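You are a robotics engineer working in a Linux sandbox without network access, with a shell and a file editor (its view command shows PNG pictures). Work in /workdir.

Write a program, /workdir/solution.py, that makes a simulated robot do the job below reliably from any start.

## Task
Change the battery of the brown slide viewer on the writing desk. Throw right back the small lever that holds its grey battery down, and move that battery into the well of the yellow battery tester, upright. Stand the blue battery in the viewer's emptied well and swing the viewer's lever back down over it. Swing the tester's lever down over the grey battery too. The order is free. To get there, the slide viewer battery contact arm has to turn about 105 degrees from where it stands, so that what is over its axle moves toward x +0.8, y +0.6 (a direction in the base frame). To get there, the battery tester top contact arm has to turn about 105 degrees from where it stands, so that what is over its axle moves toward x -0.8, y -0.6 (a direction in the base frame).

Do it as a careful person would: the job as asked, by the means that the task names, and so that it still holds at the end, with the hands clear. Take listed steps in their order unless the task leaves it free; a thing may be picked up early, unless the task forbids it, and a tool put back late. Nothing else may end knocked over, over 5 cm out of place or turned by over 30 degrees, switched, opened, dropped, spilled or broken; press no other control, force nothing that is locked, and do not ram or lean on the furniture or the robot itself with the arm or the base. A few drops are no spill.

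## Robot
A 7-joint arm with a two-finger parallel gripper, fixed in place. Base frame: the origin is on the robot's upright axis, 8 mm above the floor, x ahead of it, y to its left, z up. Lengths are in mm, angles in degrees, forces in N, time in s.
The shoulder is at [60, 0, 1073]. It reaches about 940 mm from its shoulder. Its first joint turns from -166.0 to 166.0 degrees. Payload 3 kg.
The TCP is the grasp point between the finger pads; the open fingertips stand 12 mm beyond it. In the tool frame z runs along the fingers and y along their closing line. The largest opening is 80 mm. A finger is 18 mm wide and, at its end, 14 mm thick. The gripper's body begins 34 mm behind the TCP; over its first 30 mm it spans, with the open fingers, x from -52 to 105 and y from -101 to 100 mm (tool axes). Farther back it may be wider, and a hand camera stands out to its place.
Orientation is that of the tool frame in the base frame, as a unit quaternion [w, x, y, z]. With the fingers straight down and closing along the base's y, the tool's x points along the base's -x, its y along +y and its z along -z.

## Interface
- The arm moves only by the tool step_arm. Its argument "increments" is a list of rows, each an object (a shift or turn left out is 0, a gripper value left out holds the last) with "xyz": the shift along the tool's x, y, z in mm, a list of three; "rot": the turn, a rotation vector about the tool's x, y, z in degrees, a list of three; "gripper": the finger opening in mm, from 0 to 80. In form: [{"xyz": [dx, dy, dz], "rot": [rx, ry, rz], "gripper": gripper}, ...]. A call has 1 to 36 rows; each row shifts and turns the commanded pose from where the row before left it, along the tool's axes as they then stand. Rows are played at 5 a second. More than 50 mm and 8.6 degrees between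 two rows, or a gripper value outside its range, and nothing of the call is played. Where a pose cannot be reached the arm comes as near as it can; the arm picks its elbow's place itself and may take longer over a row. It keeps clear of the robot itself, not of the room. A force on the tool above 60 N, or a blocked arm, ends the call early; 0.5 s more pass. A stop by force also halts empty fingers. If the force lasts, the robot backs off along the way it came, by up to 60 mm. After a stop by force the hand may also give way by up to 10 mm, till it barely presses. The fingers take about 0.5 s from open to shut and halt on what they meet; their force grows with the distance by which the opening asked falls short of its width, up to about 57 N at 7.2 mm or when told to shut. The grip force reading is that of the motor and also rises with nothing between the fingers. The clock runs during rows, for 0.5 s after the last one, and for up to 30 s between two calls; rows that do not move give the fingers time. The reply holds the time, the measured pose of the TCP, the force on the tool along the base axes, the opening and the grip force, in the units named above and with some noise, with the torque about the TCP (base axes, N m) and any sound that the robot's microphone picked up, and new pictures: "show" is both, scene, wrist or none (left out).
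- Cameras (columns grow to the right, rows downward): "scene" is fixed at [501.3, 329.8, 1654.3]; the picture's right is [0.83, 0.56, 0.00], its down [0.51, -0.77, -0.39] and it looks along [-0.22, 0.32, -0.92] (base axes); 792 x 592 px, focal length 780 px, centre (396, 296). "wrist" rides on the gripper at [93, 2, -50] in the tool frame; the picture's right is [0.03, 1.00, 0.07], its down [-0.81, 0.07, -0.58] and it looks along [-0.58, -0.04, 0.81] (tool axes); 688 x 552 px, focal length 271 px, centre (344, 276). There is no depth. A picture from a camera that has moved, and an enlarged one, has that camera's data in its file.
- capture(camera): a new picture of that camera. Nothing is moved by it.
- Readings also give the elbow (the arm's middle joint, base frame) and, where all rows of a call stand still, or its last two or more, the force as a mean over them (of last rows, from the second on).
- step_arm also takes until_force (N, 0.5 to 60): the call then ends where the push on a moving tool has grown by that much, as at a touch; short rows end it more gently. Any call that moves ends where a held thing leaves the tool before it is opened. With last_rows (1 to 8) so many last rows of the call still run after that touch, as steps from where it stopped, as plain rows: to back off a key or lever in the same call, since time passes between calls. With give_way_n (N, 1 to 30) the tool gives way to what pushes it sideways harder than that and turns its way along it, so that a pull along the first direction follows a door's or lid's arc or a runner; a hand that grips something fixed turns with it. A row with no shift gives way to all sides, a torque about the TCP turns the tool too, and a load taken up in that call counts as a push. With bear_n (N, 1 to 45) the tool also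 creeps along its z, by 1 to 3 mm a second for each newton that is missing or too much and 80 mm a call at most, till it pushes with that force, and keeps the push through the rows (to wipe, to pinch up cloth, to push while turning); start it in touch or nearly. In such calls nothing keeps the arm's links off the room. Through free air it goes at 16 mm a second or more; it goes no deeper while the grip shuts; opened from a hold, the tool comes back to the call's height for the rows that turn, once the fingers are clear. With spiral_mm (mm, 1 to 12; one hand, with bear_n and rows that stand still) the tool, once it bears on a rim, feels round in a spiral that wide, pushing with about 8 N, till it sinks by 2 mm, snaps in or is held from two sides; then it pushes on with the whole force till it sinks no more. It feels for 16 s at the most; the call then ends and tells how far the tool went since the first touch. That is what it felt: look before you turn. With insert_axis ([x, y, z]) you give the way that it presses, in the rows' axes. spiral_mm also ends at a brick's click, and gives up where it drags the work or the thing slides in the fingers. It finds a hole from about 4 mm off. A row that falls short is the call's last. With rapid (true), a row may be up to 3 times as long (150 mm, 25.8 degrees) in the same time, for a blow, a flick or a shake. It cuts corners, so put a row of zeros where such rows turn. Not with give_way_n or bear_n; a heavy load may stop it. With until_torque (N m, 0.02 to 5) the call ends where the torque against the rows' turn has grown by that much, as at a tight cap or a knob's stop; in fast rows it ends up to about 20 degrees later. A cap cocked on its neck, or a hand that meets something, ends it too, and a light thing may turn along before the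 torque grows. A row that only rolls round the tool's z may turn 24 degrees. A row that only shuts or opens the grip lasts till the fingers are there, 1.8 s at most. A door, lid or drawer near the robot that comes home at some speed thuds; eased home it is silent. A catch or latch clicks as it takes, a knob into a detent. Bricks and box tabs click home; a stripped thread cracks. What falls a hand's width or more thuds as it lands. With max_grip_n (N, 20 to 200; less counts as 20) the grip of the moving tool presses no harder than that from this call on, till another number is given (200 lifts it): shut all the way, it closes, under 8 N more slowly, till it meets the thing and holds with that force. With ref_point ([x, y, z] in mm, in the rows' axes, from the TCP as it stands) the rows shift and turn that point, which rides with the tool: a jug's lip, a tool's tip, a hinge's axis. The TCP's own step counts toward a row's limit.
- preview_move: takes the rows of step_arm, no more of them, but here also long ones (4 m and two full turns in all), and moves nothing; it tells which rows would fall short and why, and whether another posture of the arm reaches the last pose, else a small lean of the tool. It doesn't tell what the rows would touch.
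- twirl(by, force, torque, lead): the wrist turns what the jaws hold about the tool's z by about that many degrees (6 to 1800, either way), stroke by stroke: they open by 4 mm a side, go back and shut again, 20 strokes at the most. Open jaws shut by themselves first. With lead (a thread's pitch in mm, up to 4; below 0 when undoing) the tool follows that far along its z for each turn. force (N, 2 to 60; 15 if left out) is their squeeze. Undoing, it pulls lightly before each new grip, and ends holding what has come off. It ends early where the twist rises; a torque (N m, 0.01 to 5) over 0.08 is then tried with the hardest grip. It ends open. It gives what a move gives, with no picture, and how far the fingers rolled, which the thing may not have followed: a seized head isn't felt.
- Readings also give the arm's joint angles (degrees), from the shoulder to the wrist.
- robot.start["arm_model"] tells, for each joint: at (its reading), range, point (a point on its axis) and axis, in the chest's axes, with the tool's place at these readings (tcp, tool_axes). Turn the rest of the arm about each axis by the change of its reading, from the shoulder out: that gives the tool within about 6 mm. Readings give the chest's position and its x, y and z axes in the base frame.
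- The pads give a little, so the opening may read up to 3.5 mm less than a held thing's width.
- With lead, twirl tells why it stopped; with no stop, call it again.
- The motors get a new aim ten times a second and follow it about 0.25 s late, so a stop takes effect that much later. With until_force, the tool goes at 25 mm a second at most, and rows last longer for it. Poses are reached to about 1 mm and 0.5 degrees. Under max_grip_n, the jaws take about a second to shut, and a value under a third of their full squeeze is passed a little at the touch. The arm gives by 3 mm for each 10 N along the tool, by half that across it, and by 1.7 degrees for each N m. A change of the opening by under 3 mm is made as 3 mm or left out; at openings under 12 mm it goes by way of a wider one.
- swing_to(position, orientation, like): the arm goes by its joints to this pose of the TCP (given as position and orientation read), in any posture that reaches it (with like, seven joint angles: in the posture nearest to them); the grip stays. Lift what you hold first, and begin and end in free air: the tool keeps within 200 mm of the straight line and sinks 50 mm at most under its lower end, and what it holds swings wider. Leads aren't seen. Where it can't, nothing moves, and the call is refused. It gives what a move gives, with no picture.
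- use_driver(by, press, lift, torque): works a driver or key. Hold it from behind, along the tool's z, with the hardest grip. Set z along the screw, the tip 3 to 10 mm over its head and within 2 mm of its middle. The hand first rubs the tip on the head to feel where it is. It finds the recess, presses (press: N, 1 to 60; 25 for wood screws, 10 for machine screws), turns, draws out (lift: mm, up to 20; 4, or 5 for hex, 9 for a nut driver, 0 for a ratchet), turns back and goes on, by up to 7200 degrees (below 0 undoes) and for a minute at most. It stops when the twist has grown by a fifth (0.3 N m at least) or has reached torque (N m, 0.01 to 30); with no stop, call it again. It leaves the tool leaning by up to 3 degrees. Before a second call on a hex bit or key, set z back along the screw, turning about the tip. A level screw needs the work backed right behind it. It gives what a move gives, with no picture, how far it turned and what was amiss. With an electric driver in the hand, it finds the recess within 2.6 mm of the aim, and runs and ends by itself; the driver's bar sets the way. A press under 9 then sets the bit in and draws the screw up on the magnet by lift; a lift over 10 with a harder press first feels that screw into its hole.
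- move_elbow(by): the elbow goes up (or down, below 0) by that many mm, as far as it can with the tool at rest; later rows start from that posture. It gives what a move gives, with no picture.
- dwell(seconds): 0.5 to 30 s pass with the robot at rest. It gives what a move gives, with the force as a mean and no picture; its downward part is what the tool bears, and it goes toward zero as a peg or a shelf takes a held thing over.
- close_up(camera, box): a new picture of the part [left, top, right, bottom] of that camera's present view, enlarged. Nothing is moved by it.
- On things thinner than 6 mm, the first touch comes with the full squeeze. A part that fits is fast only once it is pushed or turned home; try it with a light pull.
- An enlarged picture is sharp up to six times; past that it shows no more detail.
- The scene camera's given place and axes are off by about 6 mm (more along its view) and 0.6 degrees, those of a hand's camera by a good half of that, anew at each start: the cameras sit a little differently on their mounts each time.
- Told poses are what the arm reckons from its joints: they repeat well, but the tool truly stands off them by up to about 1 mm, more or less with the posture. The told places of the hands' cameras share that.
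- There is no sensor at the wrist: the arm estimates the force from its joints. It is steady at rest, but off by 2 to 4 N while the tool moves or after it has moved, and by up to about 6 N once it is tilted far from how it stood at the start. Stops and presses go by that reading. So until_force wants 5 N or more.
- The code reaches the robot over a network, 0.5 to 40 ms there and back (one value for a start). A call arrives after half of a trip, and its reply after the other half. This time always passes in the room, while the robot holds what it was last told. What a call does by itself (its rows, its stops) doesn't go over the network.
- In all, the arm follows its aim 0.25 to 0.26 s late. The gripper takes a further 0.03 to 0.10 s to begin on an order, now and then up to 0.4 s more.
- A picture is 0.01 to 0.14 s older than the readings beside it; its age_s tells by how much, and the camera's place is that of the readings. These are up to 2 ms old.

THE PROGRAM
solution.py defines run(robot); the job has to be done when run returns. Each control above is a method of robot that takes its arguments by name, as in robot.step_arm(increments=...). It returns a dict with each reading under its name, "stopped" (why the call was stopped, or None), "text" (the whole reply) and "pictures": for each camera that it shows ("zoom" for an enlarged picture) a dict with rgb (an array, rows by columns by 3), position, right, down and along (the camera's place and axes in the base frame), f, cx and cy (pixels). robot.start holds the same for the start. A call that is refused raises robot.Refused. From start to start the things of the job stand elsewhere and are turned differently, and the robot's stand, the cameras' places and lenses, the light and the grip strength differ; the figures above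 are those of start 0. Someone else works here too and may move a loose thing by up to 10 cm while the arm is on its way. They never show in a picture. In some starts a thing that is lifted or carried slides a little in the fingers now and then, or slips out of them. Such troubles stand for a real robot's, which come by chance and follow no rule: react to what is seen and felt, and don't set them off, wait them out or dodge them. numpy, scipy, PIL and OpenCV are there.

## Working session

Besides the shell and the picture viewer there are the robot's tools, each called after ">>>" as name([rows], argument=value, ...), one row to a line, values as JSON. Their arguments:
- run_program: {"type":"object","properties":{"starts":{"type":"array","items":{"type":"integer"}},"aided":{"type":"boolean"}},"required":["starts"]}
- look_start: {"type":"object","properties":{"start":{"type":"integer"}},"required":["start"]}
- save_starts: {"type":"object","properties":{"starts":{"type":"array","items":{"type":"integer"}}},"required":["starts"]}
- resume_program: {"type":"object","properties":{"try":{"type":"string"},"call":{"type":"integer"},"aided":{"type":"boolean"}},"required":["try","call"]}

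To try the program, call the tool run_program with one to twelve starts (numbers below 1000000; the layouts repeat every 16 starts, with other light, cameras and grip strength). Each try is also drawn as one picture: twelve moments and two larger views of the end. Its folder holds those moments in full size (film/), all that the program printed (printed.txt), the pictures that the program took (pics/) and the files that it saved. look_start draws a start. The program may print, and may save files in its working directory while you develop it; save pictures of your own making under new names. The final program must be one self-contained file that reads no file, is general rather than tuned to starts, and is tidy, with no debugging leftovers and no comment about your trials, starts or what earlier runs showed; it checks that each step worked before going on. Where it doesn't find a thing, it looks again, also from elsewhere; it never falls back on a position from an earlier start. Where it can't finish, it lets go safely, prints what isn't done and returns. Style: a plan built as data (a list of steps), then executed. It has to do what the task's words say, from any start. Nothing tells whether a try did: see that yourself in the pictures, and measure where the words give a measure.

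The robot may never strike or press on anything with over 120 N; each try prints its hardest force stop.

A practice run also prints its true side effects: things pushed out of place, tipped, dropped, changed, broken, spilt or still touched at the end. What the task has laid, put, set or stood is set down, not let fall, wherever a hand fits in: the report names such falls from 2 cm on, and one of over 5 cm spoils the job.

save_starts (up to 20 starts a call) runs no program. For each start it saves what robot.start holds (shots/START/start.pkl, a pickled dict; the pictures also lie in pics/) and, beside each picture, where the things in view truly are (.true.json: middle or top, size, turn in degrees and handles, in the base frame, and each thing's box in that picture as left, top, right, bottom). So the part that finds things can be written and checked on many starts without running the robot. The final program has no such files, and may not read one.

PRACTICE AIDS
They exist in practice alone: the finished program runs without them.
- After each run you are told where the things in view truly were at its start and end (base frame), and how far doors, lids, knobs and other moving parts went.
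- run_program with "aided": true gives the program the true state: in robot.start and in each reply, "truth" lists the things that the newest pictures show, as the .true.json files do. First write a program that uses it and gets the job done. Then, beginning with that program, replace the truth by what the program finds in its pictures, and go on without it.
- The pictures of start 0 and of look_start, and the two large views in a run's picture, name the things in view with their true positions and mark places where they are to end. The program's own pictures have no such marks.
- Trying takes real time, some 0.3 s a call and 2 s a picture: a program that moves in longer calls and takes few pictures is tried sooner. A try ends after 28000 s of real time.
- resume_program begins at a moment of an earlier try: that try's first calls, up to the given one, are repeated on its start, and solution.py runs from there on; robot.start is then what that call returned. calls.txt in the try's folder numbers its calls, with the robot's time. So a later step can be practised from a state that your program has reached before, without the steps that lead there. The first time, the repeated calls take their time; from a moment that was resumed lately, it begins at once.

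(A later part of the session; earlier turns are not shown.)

```bash
cd /workdir && cat src/c_vision.py src/d_robot.py
```

```text
# ------------------------------------------------------------------ vision

class View:
    """A picture with its camera, its colour cues and the solids that block it."""

    def __init__(self, picture, eye, axes):
        self.rgb, self.eye, self.axes, self.blockers = picture["rgb"], eye, axes, []
        self.f = picture["f"]
        self.centre = np.array([picture["cx"], picture["cy"]]) - 0.5
        self.size = np.array(self.rgb.shape[1::-1])
        r, g, b = np.moveaxis(self.rgb.astype(np.float32), 2, 0)
        self.cues = np.dstack([(r - g) / (r + g + 20), (g - b) / (g + b + 20),
                               1.5 * np.sqrt((r + g + b) / 765)])

    def project(self, points):
        q = (points - self.eye) @ self.axes
        return self.centre + self.f * q[..., :2] / np.maximum(q[..., 2:], 1.0)

    def rays(self, pixels):
        q = (np.asarray(pixels) - self.centre) / self.f
        return unit(q @ self.axes[:, :2].T + self.axes[:, 2])

    def on_level(self, pixels, z):
        rays = self.rays(pixels)
        return self.eye + rays * (z - self.eye[2]) / np.minimum(rays[..., 2:], -0.05)

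    def inside(self, pixels):
        return ((pixels > 1) & (pixels < self.size - 2)).all(-1)

    def pixel_size(self, points):
        """The length that a pixel covers near these points."""
        return max(float(np.median((points - self.eye) @ self.axes[:, 2])), 20.0) / self.f

    def cues_at(self, points):
        pixels = self.project(points)
        return sample(self.cues, pixels) * self.inside(pixels)[..., None]


def sample(image, pixels):
    flat = pixels.reshape(len(pixels), -1, 2).astype(np.float32)
    values = cv2.remap(image, flat, None, cv2.INTER_LINEAR, borderMode=cv2.BORDER_REPLICATE)
    return values.reshape(pixels.shape[:-1] + image.shape[2:])


Outline = namedtuple("Outline", "index side points along outward")
Match = namedtuple("Match", "view index side rays pixel expected")


def outline(model, state, view, blockers=()):
    """The points of the model's outline that this view should show."""
    points, along, faces, radius = model.place(state)
    sight = points - view.eye
    facing = (faces * sight[:, None]).sum(2) < 0
    side = np.where(facing[:, 0], 1.0, -1.0)
    outward = unit(np.cross(along, sight)) * side[:, None]
    points = points + outward * radius[:, None]
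    index = np.flatnonzero((facing[:, 0] != facing[:, 1]) & view.inside(view.project(points)))
    for solid in model.solids(state) + view.blockers + list(blockers):
        index = index[~solid.hides(view.eye, points[index] + 0.2 * outward[index])]
    return Outline(index, side[index], points[index], along[index], outward[index])


def match(model, state, view, window, blockers=()):
    """For each point of the outline, the best edge within the window across it."""
    line = outline(model, state, view, blockers)
    if len(line.index) == 0:
        return Match(view, line.index, line.side, np.zeros((0, 3)), 1.0, line.index)
    pixel = view.pixel_size(line.points)
    window = max(window, 2 * pixel)
    step = max(pixel / 2, window / 25)
    across = np.arange(-window - 8 * step, window + 8.5 * step, step)
    strip = (line.points[:, None, None] + across[:, None, None] * line.outward[:, None, None]
             + np.linspace(-0.8, 0.8, 5)[:, None] * line.along[:, None, None])
    profile = sample(view.cues, view.project(strip)).mean(2)
    drop = -6.25 * gaussian_filter1d(profile, 2.5, axis=1, order=1)
    cue = model.cues[line.index]
    strength = np.where(cue.any(1)[:, None], (drop * cue[:, None]).sum(2), norm(drop))
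    before, here, after = strength[:, :-2], strength[:, 1:-1], strength[:, 2:]
    offsets = across[1:-1]
    peaks = (here > before) & (here >= after) & (here > 0.04) & (abs(offsets) <= window)
    best = np.argmax(peaks * np.sqrt(abs(here)) * np.exp(-0.7 * (offsets / window) ** 2), 1)
    pick = np.arange(len(best)), best
    bend = np.minimum(before[pick] - 2 * here[pick] + after[pick], -1e-9)
    offset = offsets[best] + step * (before[pick] - after[pick]) / (2 * bend)
    found = peaks[pick]
    rays = unit(line.points + offset[:, None] * line.outward - view.eye)
    return Match(view, line.index[found], line.side[found], rays[found], pixel, line.index)


def misfit(model, state, matches):
    """How far each matched edge lies outside the model's outline."""
    points, along, _, radius = model.place(state)
    errors = []
    for m in matches:
        sight = points[m.index] - m.view.eye
        outward = unit(np.cross(along[m.index], sight)) * m.side[:, None]
        errors.append((outward * m.rays).sum(1) * norm(sight) - radius[m.index])
    return np.concatenate(errors)


Fit = namedtuple("Fit", "state quality")


def fit(model, guess, spread, views, windows, blockers=(), seed=0):
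    """Refine a state known to within spread. Quality: the share of the outline found."""
    guess, spread = np.array(guess, float), np.array(spread, float)
    basis = np.diag(spread)[spread > 0]
    shift = np.random.default_rng(seed).normal(size=len(basis)) * bool(seed)
    for window in windows:
        matches = [match(model, guess + shift @ basis, v, window, blockers) for v in views]
        noise = np.concatenate([np.full(len(m.index), 0.12 + 0.4 * m.pixel) for m in matches])
        if len(noise) < 8:
            return Fit(guess, 0.0)
        for tolerance in (window / 2, window / 4, window / 8, window / 8):
            state = guess + shift @ basis
            error = misfit(model, state, matches)
            slope = np.array([misfit(model, state + 0.01 * b, matches) - error for b in basis]) * 100
            weight = (2 * noise) ** -2 / (1 + (error / np.maximum(noise, tolerance)) ** 2) ** 2
            shift -= np.linalg.solve((slope * weight) @ slope.T + np.eye(len(basis)),
                                     (slope * weight) @ error + shift)
    state = guess + shift @ basis
    agreement = np.exp(-0.5 * (misfit(model, state, matches) / (1.5 * noise)) ** 2).sum()
    return Fit(state, agreement / max(sum(len(m.expected) for m in matches), 20))


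def best_fit(fits):
    return max(fits, key=lambda f: f.quality, default=Fit(None, 0.0))



def refit(model, guess, spreads, views, blockers):
    """Fit from several starting points; a wider spread counts only if it is clearly better."""
    best = Fit(guess, -1.0)
    for spread in spreads:
        tries = (fit(model, guess, spread, views, windows, blockers, seed)
                 for seed in range(5) for windows in ((2, 1, 0.6), (7, 4, 2, 1, 0.6)))
        found = best_fit(tries)
        if found.quality > best.quality + 0.08:
            best = found
        if best.quality > 0.75:
            break
    return best


def is_red(cues):
    return cues[..., 0] > 0.36


def is_blue(cues):
    return (cues[..., 1] < -0.15) & (cues[..., 0] < -0.05)


def is_grey(cues):
    return (abs(cues[..., 0]) < 0.08) & (abs(cues[..., 1]) < 0.1) & (cues[..., 2] > 0.5)


def spots(views, test):
    """The middles of the places whose colour passes the test in both views."""
    first, second = views
    pixels = np.argwhere(test(cv2.medianBlur(first.cues, 3)))[:, ::-1]
    if len(pixels) == 0:
        return []
    rays = first.rays(pixels[::1 + len(pixels) // 4000])
    points = first.eye + rays[:, None] * np.arange(120, 720, 4)[:, None]
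    points = points[test(second.cues_at(points))]
    middles = []
    while len(points):
        middle = points[0]
        for _ in range(5):
            near = norm(points - middle) < 32
            middle = points[near].mean(0)
        if near.sum() >= 10:
            middles.append(middle)
        points = points[~near]
    return middles


def likeness(model, state, views):
    """How well the colours in the views suit the model at this state."""
    points = model.place(state)[0]
    return sum((view.cues_at(points) * model.cues).sum() for view in views)


# ------------------------------------------------------------------- robot

class Arm:
    """Moves the tool through poses of the base frame."""

    REACH = 690     # of the wrist from the shoulder, with the elbow still bent

    def __init__(self, robot):
        self.robot = robot
        joints = robot.start["arm_model"]
        self.shoulder = np.add(robot.start["chest position"], joints["point"][0])
        self.middle_twist = -np.mean(joints["range"][-1])
        self.read(robot.start)
        self.aim = self.home = self.pose

    def read(self, reply):
        axes = Rotation.from_quat(np.roll(reply["orientation"], -1)).as_matrix()
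        self.pose = Pose(np.array(reply["position"]), axes)
        self.opening = reply["grip_width"]
        return reply.get("stopped")

    def bearing(self, point):
        return yaw_of(point - self.shoulder)

    def twist(self, pose):
        """How far the last joint stands from the middle of its range."""
        return wrap(yaw_of(pose.R[:, 1]) - 90 - self.bearing(pose.p) - self.middle_twist)

    def reaches(self, pose):
        wrist = (pose.p - self.shoulder) @ pose.R - 207 * Z
        stretch = np.hypot(norm(wrist[:2]) - 88, wrist[2])
        return 260 < stretch < self.REACH and abs(self.twist(pose)) < 155

    def follow(self, poses, step=40, opening=None, **options):
        """Go through the poses by step a row. Returns why the arm stopped early, or None."""
        rows, at, stopped = [], self.aim, None
        for pose in poses:
            count = int(max(1, *np.ceil(at.offset(pose) / (step, 8))))
            shift, swing = (pose.p - at.p) / count, rotvec_of(at.R.T @ pose.R) / count
            for _ in range(count):
                rows.append({"xyz": (shift @ at.R).tolist(), "rot": swing.tolist()})
                at = Pose(at.p + shift, at.R @ turn(swing))
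        if opening is not None:
            rows[0]["gripper"] = opening
        while rows and not stopped:
            stopped = self.read(self.robot.step_arm(increments=rows[:36], **options))
            rows = rows[36:]
        trust = 1.0 if stopped or (at.offset(self.pose) > (2.5, 1.1)).any() else 0.3
        self.aim = Pose(at.p + trust * (self.pose.p - at.p),
                        at.R @ turn(trust * rotvec_of(at.R.T @ self.pose.R)))
        return stopped

    def go(self, *poses, within=25.0, **options):
        """Go through the poses and make sure of arriving."""
        for path in (poses, poses[-1:], poses[-1:]):
            stopped = self.follow(path, **options)
            if stopped:
                raise Failure(f"the arm stopped: {stopped}")
            if self.pose.offset(poses[-1]).max() < within:
                return
        if self.pose.offset(poses[-1]).max() > within + 1.5:
            raise Failure("the arm falls short of its aim")

    def grip(self, opening):
        if self.read(self.robot.step_arm(increments=[{"gripper": opening}], max_grip_n=60)):
            self.aim = self.pose

    def rest(self):
        self.read(self.robot.dwell(seconds=0.5))


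def finger_solids(pose, opening):
    return [Solid(block, pose.p + pose.R[:, 1] * side * opening / 2, pose.R * (1, side, 1))
            for block in FINGER for side in (1, -1)]


def place_of(picture):
    return Pose(np.array(picture["position"]),
                np.column_stack([picture["right"], picture["down"], picture["along"]]))


class Camera:
    """The hand camera. Its told place is corrected by where it shows the fingers."""

    def __init__(self, robot, arm):
        self.robot, self.arm = robot, arm
        picture = robot.capture(camera="wrist")["pictures"]["wrist"]
        self.correction = Pose(np.zeros(3), np.eye(3))
        self.mount = arm.pose.inverse().carry(place_of(picture))
        self.field = View(picture, *self.mount)

    def look(self, points=None, border=15):
        """A picture: all that the camera sees, or the part with these points enlarged."""
        self.arm.rest()
        tool, size = self.arm.pose, self.field.size
        share = 1.0
        if points is not None:
            pixels = np.clip(self.field.project((points - tool.p) @ tool.R), 0, size)
            lo, hi = pixels.min(0) - border, pixels.max(0) + border
            share = max(*(hi - lo) / size, 0.18)
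        if share < 0.9:
            corner = np.clip((lo + hi - share * size) / 2, 0, (1 - share) * size)
            box = [int(v) for v in (*corner, *(corner + share * size))]
            reply = self.robot.close_up(camera="wrist", box=box)
        else:
            reply = self.robot.capture(camera="wrist")
        picture, = reply["pictures"].values()
        return View(picture, *place_of(picture).carry(self.correction))

    def fit_fingers(self, opening, spread, windows, nudges):
        self.arm.grip(opening)
        tool = self.arm.pose
        views = [self.look(tool.p[None] + side * (opening / 2 + 8) * tool.R[:, 1], border=65)
                 for side in (1, -1)]
        tool, told = self.arm.pose, Pose(views[1].eye, views[1].axes)
        model = FingerModel(PAD_EDGES, tool, told.p, self.arm.opening)
        found = best_fit(fit(model, np.r_[told.R @ (a, b, 0), 0, 0, 0], spread, views, windows)
                         for a, b in itertools.product(nudges, nudges))
        if found.quality < 0.55:
            raise Failure("the fingers can't be made out in the picture")
        (origin,), (axes,), _ = model.frames(found.state)
        self.mount = Pose(origin, axes).inverse().carry(told)
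        self.correction = self.correction.carry(told.inverse().carry(tool.carry(self.mount)))
        self.field.eye, self.field.axes = self.mount

    def calibrate(self):
        self.fit_fingers(34, (5, 5, 5, 0, 0, 0), (4, 2, 1), (0, -5, 5))
        self.fit_fingers(80, (3, 3, 3, 0.35, 0.35, 0.35), (2, 1, 0.5), (0, -1, 1))
```

```bash
cd /workdir && cat src/e_things.py src/f_job.py
```

```text
# ------------------------------------------------------------------ things

class Thing:
    """Something on the desk, and the state of its model as last seen."""

    def __init__(self, name, model, colour):
        self.name, self.model, self.colour = name, model, colour
        self.state = None

    def solids(self):
        return [] if self.state is None else self.model.solids(self.state)

    def points(self):
        return self.model.place(self.state)[0]

    def at_rest(self):
        """The nearest state in which the thing can stay by itself."""
        return self.state


class Device(Thing):
    """The viewer or the tester."""

    ROUGH = (8, 8, 8, 10, 0.06, 6)
    STEREO = ((3, 3, 3, 3, 0.02, 4),)
    SINGLE = ((2, 2, 0.5, 1.5, 0, 3), (5, 5, 1, 4, 0, 15))

    def __init__(self, name, model, angle):
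        super().__init__(name, model, is_red)
        self.first_angle = angle

    well = property(lambda self: self.state[:3])
    yaw = property(lambda self: self.state[3])
    scale = property(lambda self: self.state[4])
    angle = property(lambda self: self.first_angle if self.state is None else self.state[5])
    middle = property(lambda self: self.well + 30 * Z)

    def guesses(self, spot, scale):
        """States that put the lever's middle at this spot."""
        for yaw in range(0, 360, 8):
            state = np.array([0, 0, 0, yaw, scale, self.angle], float)
            state[:3] = spot - self.model.on_lever(state, 21)
            yield state

    def looks_right(self, state, views):
        tip = self.model.on_lever(state, 37)[None]
        return 0.8 < state[4] < 1.2 and any(view.cues_at(tip)[0, 0] > 0.2 for view in views)

    def lever_grip(self, angle, pitch):
        """The pose that holds the lever by its sides, near its end."""
        axes = tool_axes(self.yaw, pitch)
        return Pose(self.model.on_lever(np.r_[self.state[:5], angle], 36) - 4 * axes[:, 2], axes)


class Battery(Thing):
    ROUGH = (6, 6, 6, 0.15, 0.15, 0.15, 0)
    STEREO = ((3, 3, 2, 0, 0, 0, 0), (4, 4, 4, 0.15, 0.15, 0.15, 0))
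    SINGLE = ((2, 2, 0.5, 0, 0, 0, 0), (3, 3, 1, 0.1, 0.1, 0.1, 0))
    HELD = ((0.6, 0.6, 0.6, 0.01, 0.01, 0.01, 0), (2, 2, 3, 0.06, 0.06, 0.06, 0))

    def __init__(self, name, cue, colour, seat=None):
        super().__init__(name, BatteryModel(cue), colour)
        self.seat = seat

    foot = property(lambda self: self.state[:3])
    up = property(lambda self: unit(self.state[3:6]))
    scale = property(lambda self: self.state[6])
    top = property(lambda self: self.foot + self.up * self.scale * BatteryModel.LENGTH)
    middle = property(lambda self: (self.foot + self.top) / 2)

    def guesses(self, spot, scale):
        """States, standing or lying, that put the sleeve's middle at this spot."""
        for up in (Z, *map(heading, range(0, 360, 12))):
            yield np.r_[spot - 20 * scale * up, up, scale]

    def looks_right(self, state, views):
        sleeve = state[:3] + np.outer(np.linspace(20, 34, 15), unit(state[3:6]))
        sleeve = (sleeve[:, None] + 3 * np.vstack([np.eye(3), -np.eye(3)])).reshape(-1, 3)
        return any(self.colour(view.cues_at(sleeve)).mean() > 0.2 for view in views)

    def at_rest(self):
        up = Z if self.up[2] > 0.9 else unit(at_height(self.up, 0))
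        return np.r_[self.middle - up * norm(self.middle - self.foot), up, self.scale]

    def carried(self, pose, state):
        """A state given in this pose's frame."""
        return np.r_[pose.p + pose.R @ state[:3], pose.R @ state[3:6], state[6]]

    def stands_in(self, device):
        off = self.foot - device.well
        return norm(off[:2]) < 6 and abs(off[2]) < 5 and self.up[2] > np.cos(np.radians(9))


# --------------------------------------------------------------- workplace

FOUND, SEEN = 0.55, 0.45    # fit qualities that identify a thing, and that confirm it
READY = 32                  # finger opening around a lever or a battery

# Where to look from, in turn: farther out, to the left, and the turn of the hand.
STATIONS = ((0, 0, 0), (-130, 170, 0), (-130, -170, 0), (-40, 190, -70), (-40, -190, 70),
            (-220, 0, 0), (0, 420, 0), (0, -420, 0), (100, 100, -90), (100, -100, 90),
            (-300, 500, 0), (-300, -500, 0))


class Workplace:
    """What is known of the desk, and how to look at it and move over it."""

    def __init__(self, robot):
        self.arm = Arm(robot)
        self.camera = Camera(robot, self.arm)
        self.viewer = Device("slide viewer", VIEWER, SHUT)
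        self.tester = Device("battery tester", TESTER, BACK)
        self.grey = Battery("grey battery", ANY, is_grey, seat=self.viewer)
        self.blue = Battery("blue battery", PALE, is_blue)
        self.things = self.viewer, self.tester, self.grey, self.blue
        self.held = self.hold = None    # the battery in the fingers, and its state in the tool frame
        self.overview = None

        # Until a device is measured: the middle of the scene camera's view, well below the hand.
        self.desk, self.scale = self.arm.home.p[2] - 330, 1.0
        scene = robot.start["pictures"]["scene"]
        view = View(scene, *place_of(scene))
        self.centre = view.on_level(view.centre, self.desk)

    def solids(self, *apart):
        return [s for thing in self.things if thing not in apart for s in thing.solids()]

    def room(self, pose, obstacles, finger_obstacles=None):
        """What the open hand has to spare at this pose, beyond a safety margin."""
        bulk = [Solid(block, *pose) for block in (PALM, *WRIST)]
        bulk.append(Solid(CAMERA_CASE, *pose.carry(self.camera.mount)))
        spare = []
        for parts, others, margin in ((bulk, obstacles, 4.0),
                                      (finger_solids(pose, READY), finger_obstacles or obstacles, 1.0)):
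            lowest = min(part.points()[:, 2].min() - part.radius for part in parts)
            spare.append(min(gap(parts, others), lowest - self.desk) - margin)
        return min(spare)

    def travel_height(self):
        """Where the hand and its load pass over the viewer's raised lever."""
        return self.desk + (230 if self.held else 180) * self.scale + 25

    def rise(self):
        lack = self.travel_height() - self.arm.aim.p[2]
        if lack > 5:
            self.arm.go(self.arm.aim.raised(lack), step=25)

    def travel(self, pose, opening=None):
        """Go over to above the pose."""
        self.rise()
        start = self.arm.aim
        end = pose.raised(max(self.travel_height() - pose.p[2], 0))
        path = [end]
        twists = self.arm.twist(start), self.arm.twist(end)
        if np.ptp(twists) > 100:
            halfway = (start.p + end.p) / 2
            yaw = self.arm.bearing(halfway) + self.arm.middle_twist + np.mean(twists)
            path.insert(0, Pose(halfway, tool_axes(yaw, 10)))
        self.arm.go(*path, step=30 if self.held else 45, opening=opening)

    def look(self, points=None):
        view = self.camera.look(points)
        view.blockers = finger_solids(self.arm.pose, self.arm.opening) + [Solid(PALM, *self.arm.pose)]
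        if self.held:
            self.held.state = self.held.carried(self.arm.pose, self.hold)
        return view

    def stereo_poses(self, target, yaw, height):
        """Two poses side by side from which the camera looks at the target toward yaw."""
        axes = tool_axes(yaw, 0)
        eye = axes @ self.camera.mount.p
        for lean in (0.55, 0.7, 0.85, 0.4, 1.0, 0.25, 1.2):
            back = lean * (height + eye[2] - target[2]) * heading(yaw)
            poses = [Pose(at_height(target - back - eye + side * axes[:, 1], height), axes)
                     for side in (-55, 55)]
            if all(map(self.arm.reaches, poses)):
                return sorted(poses, key=lambda pose: norm(pose.p - self.arm.pose.p))
        return []

    def photograph(self, poses, points=None):
        views = []
        for pose in poses:
            self.travel(pose, opening=None if self.held else 80)
            views.append(self.look(points))
            views[-1].blockers += self.held.solids() if self.held else []
        return views

    def inspect(self, thing):
        """Measure a thing where it was last seen. Returns the views, or None if it is gone."""
        def shown(poses):
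            points, hidden = thing.points(), False
            for pose, solid in itertools.product(poses, self.solids(thing, self.held)):
                hidden |= solid.hides(pose.carry(self.camera.mount).p, points)
            return min(1 - np.mean(hidden), 0.7 if isinstance(thing, Device) else 1) if poses else -1

        front = thing.yaw if isinstance(thing, Device) else self.arm.bearing(thing.middle)
        poses = max((self.stereo_poses(thing.middle, front + by, self.travel_height())
                     for by in (0, -45, 45, -90, 90, 135, 180)), key=shown)
        if not poses:
            return None
        views = self.photograph(poses, thing.points())
        found = refit(thing.model, thing.at_rest(), thing.STEREO, views, self.solids(thing, self.held))
        if found.quality < FOUND or not thing.looks_right(found.state, views):
            return None
        thing.state = found.state
        if isinstance(thing, Device):
            self.scale = thing.scale
            self.desk = thing.well[2] - thing.scale * thing.model.floor
        return views

    def recognise(self, thing, views, near):
        """Look for a thing in two wide views, and note where it seems to be."""
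        others = [t.middle for t in self.things
                  if type(t) is type(thing) and t is not thing and t.state is not None]
        places = [spot for spot in spots(views, thing.colour) if abs(spot[2] - self.desk) < 250]
        fits = []
        for spot in sorted(places, key=lambda spot: norm(spot - near))[:40]:
            guesses = sorted(thing.guesses(spot, self.scale),
                             key=lambda guess: -likeness(thing.model, guess, views))
            for guess in guesses[:8]:
                found = fit(thing.model, guess, thing.ROUGH, views, (10, 6, 3, 1.5))
                if (found.quality > SEEN and thing.looks_right(found.state, views)
                        and all(norm(found.state[:2] - other[:2]) > 30 for other in others)):
                    fits.append(found)
            if best_fit(fits).quality > 0.68:
                break
        if fits:
            thing.state = best_fit(fits).state
        return bool(fits)

    def overviews(self, near, fresh):
        """Pairs of wide views of the desk, from one station after the other."""
        if self.overview and not fresh:
            yield self.overview
        for out, left, by in STATIONS:
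            target = near + turn(Z * self.arm.bearing(near)) @ (out, left, 0)
            poses = self.stereo_poses(target, self.arm.bearing(target) + by, self.desk + 310)
            if poses:
                self.overview = self.photograph(poses)
                yield self.overview

    def find(self, thing):
        """Measure a thing, searching the desk if need be. Returns the close views of it."""
        known = thing.state is not None
        views = self.inspect(thing) if known else None
        if views:
            return views
        near = thing.middle if known else self.centre
        for overview in self.overviews(near, fresh=known):
            views = self.recognise(thing, overview, near) and self.inspect(thing)
            if views:
                return views
        raise Failure(f"the {thing.name} is nowhere to be seen")

    def find_battery(self, battery):
        """Measure a battery: in the well where it belongs, or else wherever it is."""
        if battery.seat:
            views = self.find(battery.seat)
            battery.state = np.r_[battery.seat.well, Z, battery.seat.scale]
            found = refit(battery.model, battery.state, battery.STEREO, views, battery.seat.solids())
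            if found.quality > SEEN:
                battery.state = found.state
                return
            battery.seat = None
        self.find(battery)

    def track(self, thing):
        """Measure a thing from where the hand is."""
        view = self.look(thing.points())
        found = refit(thing.model, thing.state, thing.SINGLE, [view], self.solids(thing))
        if found.quality < SEEN:
            raise Failure(f"the {thing.name} is not where it was")
        thing.state = found.state

    def track_hold(self):
        """Measure how the battery sits in the fingers."""
        battery = self.held
        battery.state = battery.carried(self.arm.pose, self.hold)
        view = self.look(battery.middle + 35 * np.vstack([np.eye(3), -np.eye(3)]))
        if self.arm.opening < 7:
            raise Failure(f"the {battery.name} has left the fingers")
        fits = []
        for swing, slide in itertools.product((0, 15, -15, 30, -30, 45, -45), (0, 8, -8)):
            shifted = self.arm.pose.carry(Pose(np.zeros(3), turn(Y * swing)))
            guess = battery.carried(shifted, self.hold)
            guess[:3] -= slide * guess[3:6]
            fits.append(refit(battery.model, guess, battery.HELD, [view], self.solids(battery)))
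            if fits[-1].quality > 0.68:
                break
        if best_fit(fits).quality < SEEN:
            raise Failure(f"the {battery.name} can't be made out in the fingers")
        battery.state = best_fit(fits).state
        self.hold = battery.carried(self.arm.pose.inverse(), battery.state)


# ------------------------------------------------------------------ levers

def plan_stroke(place, device, goal):
    """The next turn of a lever toward goal, as (angle, pose) pairs, as long as there is room for."""
    obstacles = place.solids()
    bodies = [s for s in place.solids(place.grey, place.blue) if s.block not in LEVER]
    rest = goal - device.angle
    least = int(np.ceil(abs(rest) / 30))
    for count, pitch in itertools.product(range(least, least + 8), range(0, 40, 3)):
        angles = np.linspace(device.angle, device.angle + rest / count, 8)
        poses = [device.lever_grip(angle, pitch + angles.max() - angle) for angle in angles]
        ends = poses[0], poses[-1]
        if (all(place.arm.reaches(pose) for pose in ends)
                and all(place.room(pose, obstacles, bodies) > 1 for pose in ends)):
            return angles[-1], poses
    raise Failure(f"the hand can't get at the {device.name}'s lever")


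def lever_watch(place, device):
    """The pose with the fingers around the lever from which the camera sees most of it."""
    poses = [device.lever_grip(device.angle, pitch) for pitch in range(0, 40, 3)]
    return next(filter(place.arm.reaches, poses), poses[-1])


def swing_lever(place, device, goal):
    arm = place.arm
    place.find(device)
    if abs(device.angle - goal) < LEVER_PLAY:
        return
    beyond = goal + 3 * np.sign(goal - device.angle)
    plan_stroke(place, device, beyond)
    place.travel(lever_watch(place, device), opening=READY)
    place.track(device)
    arm.go(lever_watch(place, device).raised(30), step=25)
    place.track(device)
    arm.go(lever_watch(place, device), step=5, until_force=GUARD)
    place.track(device)
    for _ in range(12):
        angle, poses = plan_stroke(place, device, beyond)
        arm.go(poses[0], step=10, within=1.2)
        arm.grip(0)
        if not 11 < arm.opening / device.scale < 19:
            raise Failure(f"the fingers missed the {device.name}'s lever")
        arm.follow(poses[1:])
        arm.grip(READY)
        device.state[5] = np.clip(angle, SHUT, BACK)
        arm.go(lever_watch(place, device), step=10, within=2)
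        place.track(device)
        if np.isclose(angle, beyond) and abs(device.angle - goal) < LEVER_PLAY:
            return
    raise Failure(f"the {device.name}'s lever stands at {device.angle:.0f} degrees")


# --------------------------------------------------------------- batteries

def upright_pose(hold, foot, yaw):
    """The pose that stands a held battery on this point."""
    axes = tool_axes(yaw, 0) @ Rotation.align_vectors([-Z], [unit(hold[3:6])])[0].as_matrix()
    return Pose(foot - axes @ hold[:3], axes)


def room_from_above(place, pose, battery):
    if not place.arm.reaches(pose):
        return -np.inf
    return min(place.room(pose.raised(by), place.solids(battery)) for by in (0, 25))


def plan_seating(place, battery, hold, device):
    """The best heading of the hand for standing a battery so held in the well, and its merit."""
    merits = {}
    for by in (0, 15, -15, 30, -30, 45, -45):
        room = room_from_above(place, upright_pose(hold, device.well, device.yaw + by), battery)
        merits[by] = min(room, 5) - abs(by) / 20 if room > -1 else -np.inf
    by = max(merits, key=merits.get)
    return device.yaw + by, merits[by]


def grips(battery):
    """Groups of poses that take the battery by its plus end; a group's all hold it alike."""
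    if battery.up[2] > 0.8:
        sides = [unit(np.cross(battery.up, heading(yaw))) for yaw in range(0, 360, 10)]
        for lean, depth in itertools.product((18, 22, 26, 32, 10, 0), (6, 3)):
            yield [Pose(battery.top - depth * battery.up, grip_axes(battery.up, side, lean))
                   for side in sides]


def grip_axes(up, side, lean):
    return np.column_stack([np.cross(up, side), side, -up]) @ turn(-lean * Y)


def plan_grip(place, battery, device):
    """The best pose for taking the battery, if possible one that also suits the well."""
    front = battery.seat.yaw if battery.seat else place.arm.bearing(battery.foot)
    options = []
    for poses in grips(battery):
        hold = battery.carried(poses[0].inverse(), battery.state)
        seating = max(plan_seating(place, battery, hold, device)[1], -50)
        for pose in poses:
            room = room_from_above(place, pose, battery)
            if room > 0:
                away = abs(wrap(yaw_of(pose.R[:, 1]) - 90 - front))
                options.append((min(room, 10) / 2 + seating - away / 60 - norm(hold[:3]) / 3, pose))
    if not options:
        raise Failure(f"the hand can't get at the {battery.name}")
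    return max(options, key=lambda option: option[0])[1]


def take(place, battery, pose):
    arm = place.arm
    offset = pose.p - battery.top
    place.travel(pose, opening=READY)
    for height, options in ((35, {"step": 25}), (0, {"step": 5, "until_force": GUARD})):
        place.track(battery)
        arm.go(Pose(battery.top + offset, pose.R).raised(height), within=1.5, **options)
    place.track(battery)
    hold = battery.carried(arm.pose.inverse(), battery.state)
    hold[[1, 4]] = 0
    arm.grip(0)
    if not 9 < arm.opening / battery.scale < 17:
        raise Failure(f"the fingers missed the {battery.name}")
    place.held, place.hold = battery, hold
    arm.go(arm.aim.raised(25), step=8)
    place.track_hold()
    battery.seat = None


def lower(place, foot):
    """Lower the held battery until it stands on this point. False if something stops it."""
    arm, battery = place.arm, place.held
    left = np.inf
    for _ in range(4):
        before, left = left, battery.carried(arm.pose, place.hold)[2] - foot[2]
        if left < 2 or before - left < 2:
            break
        arm.follow([arm.pose.raised(-left - 2)], step=3, until_force=TOUCH)
    place.track_hold()
    return battery.foot[2] - foot[2] < 4


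def release(place):
    place.arm.grip(READY - 4)
    place.held = None
    place.arm.go(place.arm.aim.raised(30), step=10)


def seat(place, device):
    arm, battery = place.arm, place.held

    def seated(nudge=0):
        yaw, merit = plan_seating(place, battery, place.hold, device)
        if merit == -np.inf:
            raise Failure(f"the {battery.name} doesn't fit in the way it is held")
        return upright_pose(place.hold, device.well + nudge * heading(device.yaw), yaw)

    place.travel(seated())
    place.track(device)
    arm.go(seated().raised(55), step=20)
    for nudge in (0, 2, -2):
        place.track(device)
        place.track_hold()
        arm.go(seated(nudge).raised(26), step=5, within=0.9, until_force=GUARD)
        battery.seat = device
        if lower(place, device.well) and battery.stands_in(device):
            release(place)
            return
        arm.go(seated().raised(55), step=10)
    raise Failure(f"the {battery.name} won't go into the {device.name}")


def move_battery(place, battery, device):
    place.find(device)
    if not place.held:
        place.find_battery(battery)
        if battery.stands_in(device):
            return
        take(place, battery, plan_grip(place, battery, device))
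    seat(place, device)
    place.find_battery(battery)
    if not battery.stands_in(device):
        raise Failure(f"the {battery.name} doesn't stand in the {device.name}")


# -------------------------------------------------------------------- plan

def calibrate(place):
    place.camera.calibrate()


def survey(place, *devices):
    for device in devices:
        place.find(device)


def throw_back(place, device):
    swing_lever(place, device, BACK)


def swing_down(place, device):
    swing_lever(place, device, SHUT)


def check(place, battery, device):
    place.find_battery(battery)
    if not battery.stands_in(device):
        raise Failure(f"the {battery.name} doesn't stand in the {device.name}")
    if device.angle > SHUT + LEVER_PLAY:
        swing_down(place, device)


Step = namedtuple("Step", "text action things")

PLAN = [
    Step("measure where the hand camera sits", calibrate, ()),
    Step("find the tester and the viewer", survey, ("tester",)),
    Step("throw the viewer's lever back", throw_back, ("viewer",)),
    Step("move the grey battery into the tester", move_battery, ("grey", "tester")),
    Step("stand the blue battery in the viewer", move_battery, ("blue", "viewer")),
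    Step("swing the viewer's lever down", swing_down, ("viewer",)),
    Step("swing the tester's lever down", swing_down, ("tester",)),
    Step("check the tester", check, ("grey", "tester")),
    Step("check the viewer", check, ("blue", "viewer")),
]


def back_off(place):
    """Let go of anything but a battery that is still in the fingers, and rise."""
    place.arm.rest()
    if place.arm.opening < 7:
        place.held = None
    if not place.held:
        place.arm.grip(READY)
    place.rise()


def perform(place, step, troubles):
    for _ in range(ATTEMPTS):
        try:
            step.action(place, *(getattr(place, name) for name in step.things))
            return True
        except troubles as trouble:
            print(f"Trying to {step.text}: {trouble}")
            with contextlib.suppress(*troubles):
                back_off(place)
    return False


def run(robot):
    troubles = Failure, robot.Refused
    place = Workplace(robot)
    steps = list(PLAN)
    while steps and perform(place, steps[0], troubles):
        steps.pop(0)
    with contextlib.suppress(*troubles):
        place.travel(place.arm.home)
    print("Not done: " + "; ".join(step.text for step in steps) if steps else "Done.")
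```

```bash
cd /workdir && cat dev/build.sh dev/trace.py dev/sum.py && ls dev runs && bash dev/build.sh && wc -l solution.py
```

```text
#!/bin/sh
cd /workdir; cat src/*.py > solution.py; [ "$1" = dev ] && cat dev/trace.py >> solution.py; python -c "import ast;ast.parse(open('solution.py').read())"; wc -l solution.py

# ---- dev tracing
import pickle as _pk, time as _tm, traceback as _tb, sys as _sys
np.set_printoptions(precision=1,suppress=True,linewidth=200)
class _Rec:
    def __init__(s,r): s.r=r; s.start=r.start; s.Refused=r.Refused; s.log=[]; s.K={}; s.note('start',{},r.start)
    def note(s,n,k,o):
        oo=dict(o); oo['pictures']={c:dict(p,rgb=cv2.imencode('.png',p['rgb'])[1]) for c,p in (o.get('pictures') or {}).items()}
        s.log.append((n,k,oo)); t=o.get('truth')
        if t and o.get('pictures'):
            T=t['things'] if isinstance(t,dict) else t
            s.K.update({x['name']:x for x in T}); s.K['bs']=[x for x in T if x['name']=='battery']
        if n=='step_arm':
            extra=[l for l in o['text'].split('\n') if 'sound' in l or 'hear' in l or 'short' in l]
            if o['stopped'] or extra or norm(np.array(o['contact_force']))>5 or 'max_grip_n' in k: print('    call',len(s.log)-1,'t',o['t'],o['position'],'F',o['contact_force'],'w',o['grip_width'],o['finger_force'],'q4',o['joint angles'][3],(o['stopped'] or '')[:50],extra)
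    def __getattr__(s,n):
        def f(**k):
            o=getattr(s.r,n)(**k); s.note(n,k,o); return o
        return f
_run=run; _refit=refit; _R=[]; _FITS=[]
def refit(model,guess,spreads,views,blockers):
    f=_refit(model,guess,spreads,views,blockers); K=_R[0].K; e=''
    try:
        if isinstance(model,DeviceModel):
            l,w=(K['slide viewer battery contact arm'],K['slide viewer battery well']) if model is VIEWER else (K['battery tester top contact arm'],K['battery tester well'])
            e=np.r_[(f.state[:3]-w['top'])@turn(Z*f.state[3]),wrap(f.state[3]-w['yaw']-90),f.state[5]-l['now']]
        else:
            c=f.state[:3]+unit(f.state[3:6])*25.15*f.state[6]; b=min(K['bs'],key=lambda b:norm(c-b['centre']))
            e=np.r_[(c-b['centre'])@turn(Z*yaw_of(views[0].axes[:,2])),b['tilt']]
    except Exception: pass
    dev=isinstance(model,DeviceModel); st=f.state
    print(' ',len(_FITS),_sys._getframe(1).f_code.co_name,('V' if model is VIEWER else 'T') if dev else 'B','q%.2f'%f.quality,st[:3],('yaw %.1f k %.3f ang %.1f'%tuple(st[3:])) if dev else 'tilt %.1f'%np.degrees(np.arccos(unit(st[3:6])[2])),'moved %.1f'%norm(st[:3]-guess[:3]),'err',e)
    _FITS.append((model,f,views if getattr(_R[0].r,'offline',0) is True else None,list(blockers),np.array(guess)))
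    return f
def _wrap(n):
    g=globals()[n]
    def f(*a,**k):
        r=g(*a,**k)
        if n=='plan_grip': print('  grip yaw %.0f pitch %.0f'%(yaw_of(r.R[:,1])-90,np.degrees(np.arcsin(-r.R[2,0]))),'hold',a[1].carried(r.inverse(),a[1].state)[:3],'room %.1f'%room_from_above(a[0],r,a[1]))
        if n=='plan_stroke': print('  stroke to %.0f pitch %.0f'%(r[0],np.degrees(np.arcsin(-r[1][0].R[2,0]))))
        return r
    globals()[n]=f
_wrap('plan_grip');_wrap('plan_stroke')
_perform=perform
def perform(place,step,troubles):
    print('STEP',step.text,'call',len(_R[0].log)-1); _R.append(place); return _perform(place,step,troubles)
def run(robot):
    r=_Rec(robot); _R[:]=[r]; t0=_tm.time()
    try: _run(r)
    except Exception: print(_tb.format_exc())
    finally:
        print('calls',len(r.log),'pics',sum(bool(o['pictures']) for _,_,o in r.log),'real',round(_tm.time()-t0),'cpu',round(_tm.process_time()),'t',[o['t'] for _,_,o in r.log if 't' in o][-1])
        if getattr(robot,'offline',0) is not True: _pk.dump(r.log,open('rec.pkl','wb')); print(' \n'*1500)
import sys,glob,re,numpy as np
for d in sorted(glob.glob(f'runs/{sys.argv[1]}_start*'),key=lambda d:int(d.split('start')[1])):
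    L=[l.rstrip() for l in open(d+'/printed.txt') if l.strip()]
    Q={};E={}
    for l in L:
        m=re.match(r'\s+(\d+) (\w+) (\w) q([-\d.]+) .*err (.*)',l)
        if m:
            k=m[2][:7]+m[3]; Q[k]=min(Q.get(k,1),float(m[4]))
            if m[5].startswith('[') and float(m[4])>.45:
                e=np.array(m[5].strip('[]').split(),float); E[m[3]]=np.maximum(E.get(m[3],0),abs(e))
    print(d,L[-2][:60] if len(L)>1 else '',L[-1][:70]); print('    ',' '.join(f'{k} {v}' for k,v in Q.items() if v<.62),'|',' '.join(f'{k}{v.tolist()}' for k,v in E.items()).replace(', ',','))
    for l in L:
        if l.startswith('Trying') or 'Error' in l or 'left the tool' in l or 'sound' in l: print('     ',l[:170])
dev:
b1.py
ba.py
ba2.py
base.py
build.sh
c1.py
cache.py
d1.py
d2.py
e1.py
e2.py
e3.py
e4.py
e5.py
e6.py
f2.py
fing.py
h1.py
lc.py
off.py
replay.py
s2.py
s3.py
shape.py
show.py
sum.py
trace.py
v1.py

runs:
002_start0
003_start0
004_start0
005_start1
005_start12
005_start5
006_start6
007_start10
007_start4
007_start9
008_start0
009_start0
010_start1
010_start10
010_start11
010_start12
010_start2
010_start3
010_start4
010_start5
010_start6
010_start7
010_start8
010_start9
1143 solution.py
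1143 solution.py
```

>>> run_program(starts=[13,14,15])

```text
start 13: the program ran to its end; ended at 257 s after 264 calls; force stops 0; side effects: none; picture: runs/011_start13/film.png
truly, at the start (base frame, mm): slide viewer battery contact arm middle [442.0, 570.0, 818.0], turned to 2.2 degrees (shut 0.0, open 110.0); battery middle [443.0, 570.0, 791.0], turned -50.0 degrees; battery tester well top [515.0, 449.0, 724.0], turned -66.0 degrees; battery tester top contact arm middle [538.0, 460.0, 792.0], turned to 110.0 degrees (shut 0.0, open 110.0); battery middle [235.0, 593.0, 721.0], turned 114.0 degrees; slide viewer battery well top [443.0, 570.0, 767.0], turned -50.0 degrees; slide viewer light button middle [361.0, 550.0, 802.0], slid to -0.0 (shut 0.0, open 3.0); slide viewer middle [383.0, 568.0, 756.0], turned -50.0 degrees; battery tester test button middle [459.0, 424.0, 726.0], slid to -0.0 (shut 0.0, open 3.0); battery tester middle [489.0, 438.0, 734.0], turned -66.0 degrees; adding machine zero button middle [455.0, 665.0, 737.0], slid to -0.0 (shut 0.0, open 3.0)
truly, at the end (base frame, mm): slide viewer battery contact arm middle [441.0, 570.0, 818.0], turned to 2.1 degrees (shut 0.0, open 110.0); battery middle [512.0, 448.0, 747.0], turned -66.0 degrees; battery tester well top [514.0, 449.0, 724.0], turned -66.0 degrees; battery tester top contact arm middle [513.0, 448.0, 774.0], turned to 1.8 degrees (shut 0.0, open 110.0); battery middle [442.0, 571.0, 791.0], turned 114.0 degrees; slide viewer battery well top [442.0, 571.0, 767.0], turned -49.0 degrees; slide viewer light button middle [360.0, 550.0, 802.0], slid to -0.0 (shut 0.0, open 3.0); slide viewer middle [382.0, 568.0, 756.0], turned -49.0 degrees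; battery tester test button middle [459.0, 424.0, 726.0], slid to -0.0 (shut 0.0, open 3.0); battery tester middle [488.0, 437.0, 734.0], turned -66.0 degrees; adding machine zero button middle [455.0, 665.0, 737.0], slid to -0.0 (shut 0.0, open 3.0)
truly, parts that move: slide viewer battery contact arm turns from 0 (shut) to 110 (open) degrees: 2.2 at the start, 0.5 to 110 on the way, 2.1 at the end; battery tester top contact arm turns from 0 (shut) to 110 (open) degrees: 110 at the start, 0.8 to 110 on the way, 1.8 at the end; slide viewer light button slides from 0 (shut) to 3 (open) mm: -0 at the start, -0 to -0 on the way, -0 at the end; battery tester test button slides from 0 (shut) to 3 (open) mm: -0 at the start, -0 to -0 on the way, -0 at the end; adding machine zero button slides from 0 (shut) to 3 (open) mm: -0 at the start, -0 to -0 on the way, -0 at the end; adding machine plus button slides from 0 (shut) to 3 (open) mm: -0 at the start, -0 to -0 on the way, -0 at the end; adding machine three button slides from 0 (shut) to 3 (open) mm: -0 at the start, -0 to -0 on the way, -0 at the end; adding machine two button slides from 0 (shut) to 3 (open) mm: -0 at the start, -0 to -0 on the way, -0 at the end
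Done.

start 14: the program ran to its end; ended at 262 s after 265 calls; force stops 0; side effects: none; picture: runs/011_start14/film.png
truly, at the start (base frame, mm): slide viewer battery contact arm middle [352.0, 653.0, 930.0], turned to 2.3 degrees (shut 0.0, open 110.0); battery middle [353.0, 654.0, 899.0], turned -49.0 degrees; battery tester well top [449.0, 519.0, 823.0], turned -41.0 degrees; television stand middle [-493.0, 1632.0, 315.0], turned -41.0 degrees; battery tester top contact arm middle [468.0, 541.0, 900.0], turned to 110.0 degrees (shut 0.0, open 110.0); battery middle [160.0, 787.0, 821.0], turned 168.0 degrees; slide viewer battery well top [353.0, 654.0, 872.0], turned -49.0 degrees
truly, at the end (base frame, mm): slide viewer battery contact arm middle [352.0, 654.0, 929.0], turned to 2.0 degrees (shut 0.0, open 110.0); battery middle [447.0, 519.0, 850.0], turned -52.0 degrees; battery tester well top [449.0, 519.0, 823.0], turned -42.0 degrees; television stand middle [-493.0, 1632.0, 315.0], turned -41.0 degrees; battery tester top contact arm middle [448.0, 518.0, 880.0], turned to 2.1 degrees (shut 0.0, open 110.0); battery middle [352.0, 655.0, 899.0], turned 133.0 degrees; slide viewer battery well top [353.0, 655.0, 872.0], turned -49.0 degrees
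truly, parts that move: slide viewer battery contact arm turns from 0 (shut) to 110 (open) degrees: 2.3 at the start, 0.7 to 110 on the way, 2 at the end; battery tester top contact arm turns from 0 (shut) to 110 (open) degrees: 110 at the start, 0.7 to 110 on the way, 2.1 at the end; slide viewer light button slides from 0 (shut) to 3 (open) mm: -0 at the start, -0 to -0 on the way, -0 at the end; battery tester test button slides from 0 (shut) to 3 (open) mm: -0 at the start, -0 to -0 on the way, -0 at the end; adding machine zero button slides from 0 (shut) to 3 (open) mm: -0 at the start, -0 to -0 on the way, -0 at the end; adding machine two button slides from 0 (shut) to 3 (open) mm: -0 at the start, -0 to -0 on the way, -0 at the end; adding machine three button slides from 0 (shut) to 3 (open) mm: -0 at the start, -0 to -0 on the way, -0 at the end; adding machine one button slides from 0 (shut) to 3 (open) mm: -0 at the start, -0 to -0 on the way, -0 at the end
Done.

start 15: the program ran to its end; ended at 256 s after 264 calls; force stops 0; side effects: none; picture: runs/011_start15/film.png
truly, at the start (base frame, mm): slide viewer battery contact arm middle [505.0, 554.0, 907.0], turned to 1.8 degrees (shut 0.0, open 110.0); battery middle [507.0, 555.0, 877.0], turned -57.0 degrees; battery tester well top [587.0, 425.0, 803.0], turned -62.0 degrees; battery tester top contact arm middle [612.0, 439.0, 879.0], turned to 110.0 degrees (shut 0.0, open 110.0); battery middle [341.0, 706.0, 800.0], turned 168.0 degrees; slide viewer battery well top [507.0, 555.0, 851.0], turned -57.0 degrees; battery tester test button middle [527.0, 394.0, 805.0], slid to -0.0 (shut 0.0, open 3.0); slide viewer light button middle [414.0, 544.0, 889.0], slid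 to -0.0 (shut 0.0, open 3.0); battery tester middle [559.0, 411.0, 815.0], turned -62.0 degrees
truly, at the end (base frame, mm): slide viewer battery contact arm middle [507.0, 554.0, 907.0], turned to 1.7 degrees (shut 0.0, open 110.0); battery middle [584.0, 422.0, 829.0], turned -60.0 degrees; battery tester well top [586.0, 424.0, 803.0], turned -62.0 degrees; battery tester top contact arm middle [585.0, 423.0, 859.0], turned to 1.9 degrees (shut 0.0, open 110.0); battery middle [506.0, 554.0, 877.0], turned -168.0 degrees; slide viewer battery well top [508.0, 555.0, 851.0], turned -57.0 degrees; battery tester test button middle [527.0, 392.0, 805.0], slid to -0.0 (shut 0.0, open 3.0); slide viewer light button middle [416.0, 543.0, 889.0], slid to -0.0 (shut 0.0, open 3.0); battery tester middle [559.0, 409.0, 815.0], turned -62.0 degrees
truly, parts that move: slide viewer battery contact arm turns from 0 (shut) to 110 (open) degrees: 1.8 at the start, 0.9 to 109.7 on the way, 1.7 at the end; battery tester top contact arm turns from 0 (shut) to 110 (open) degrees: 110 at the start, 0.8 to 110 on the way, 1.9 at the end; battery tester test button slides from 0 (shut) to 3 (open) mm: -0 at the start, -0 to -0 on the way, -0 at the end; slide viewer light button slides from 0 (shut) to 3 (open) mm: -0 at the start, -0 to -0 on the way, -0 at the end; adding machine zero button slides from 0 (shut) to 3 (open) mm: -0 at the start, -0 to -0 on the way, -0 at the end; adding machine plus button slides from 0 (shut) to 3 (open) mm: -0 at the start, -0 to -0 on the way, -0 at the end; adding machine three button slides from 0 (shut) to 3 (open) mm: -0 at the start, -0 to -0 on the way, -0 at the end; adding machine two button slides from 0 (shut) to 3 (open) mm: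 -0 at the start, -0 to -0 on the way, -0 at the end
Done.
```

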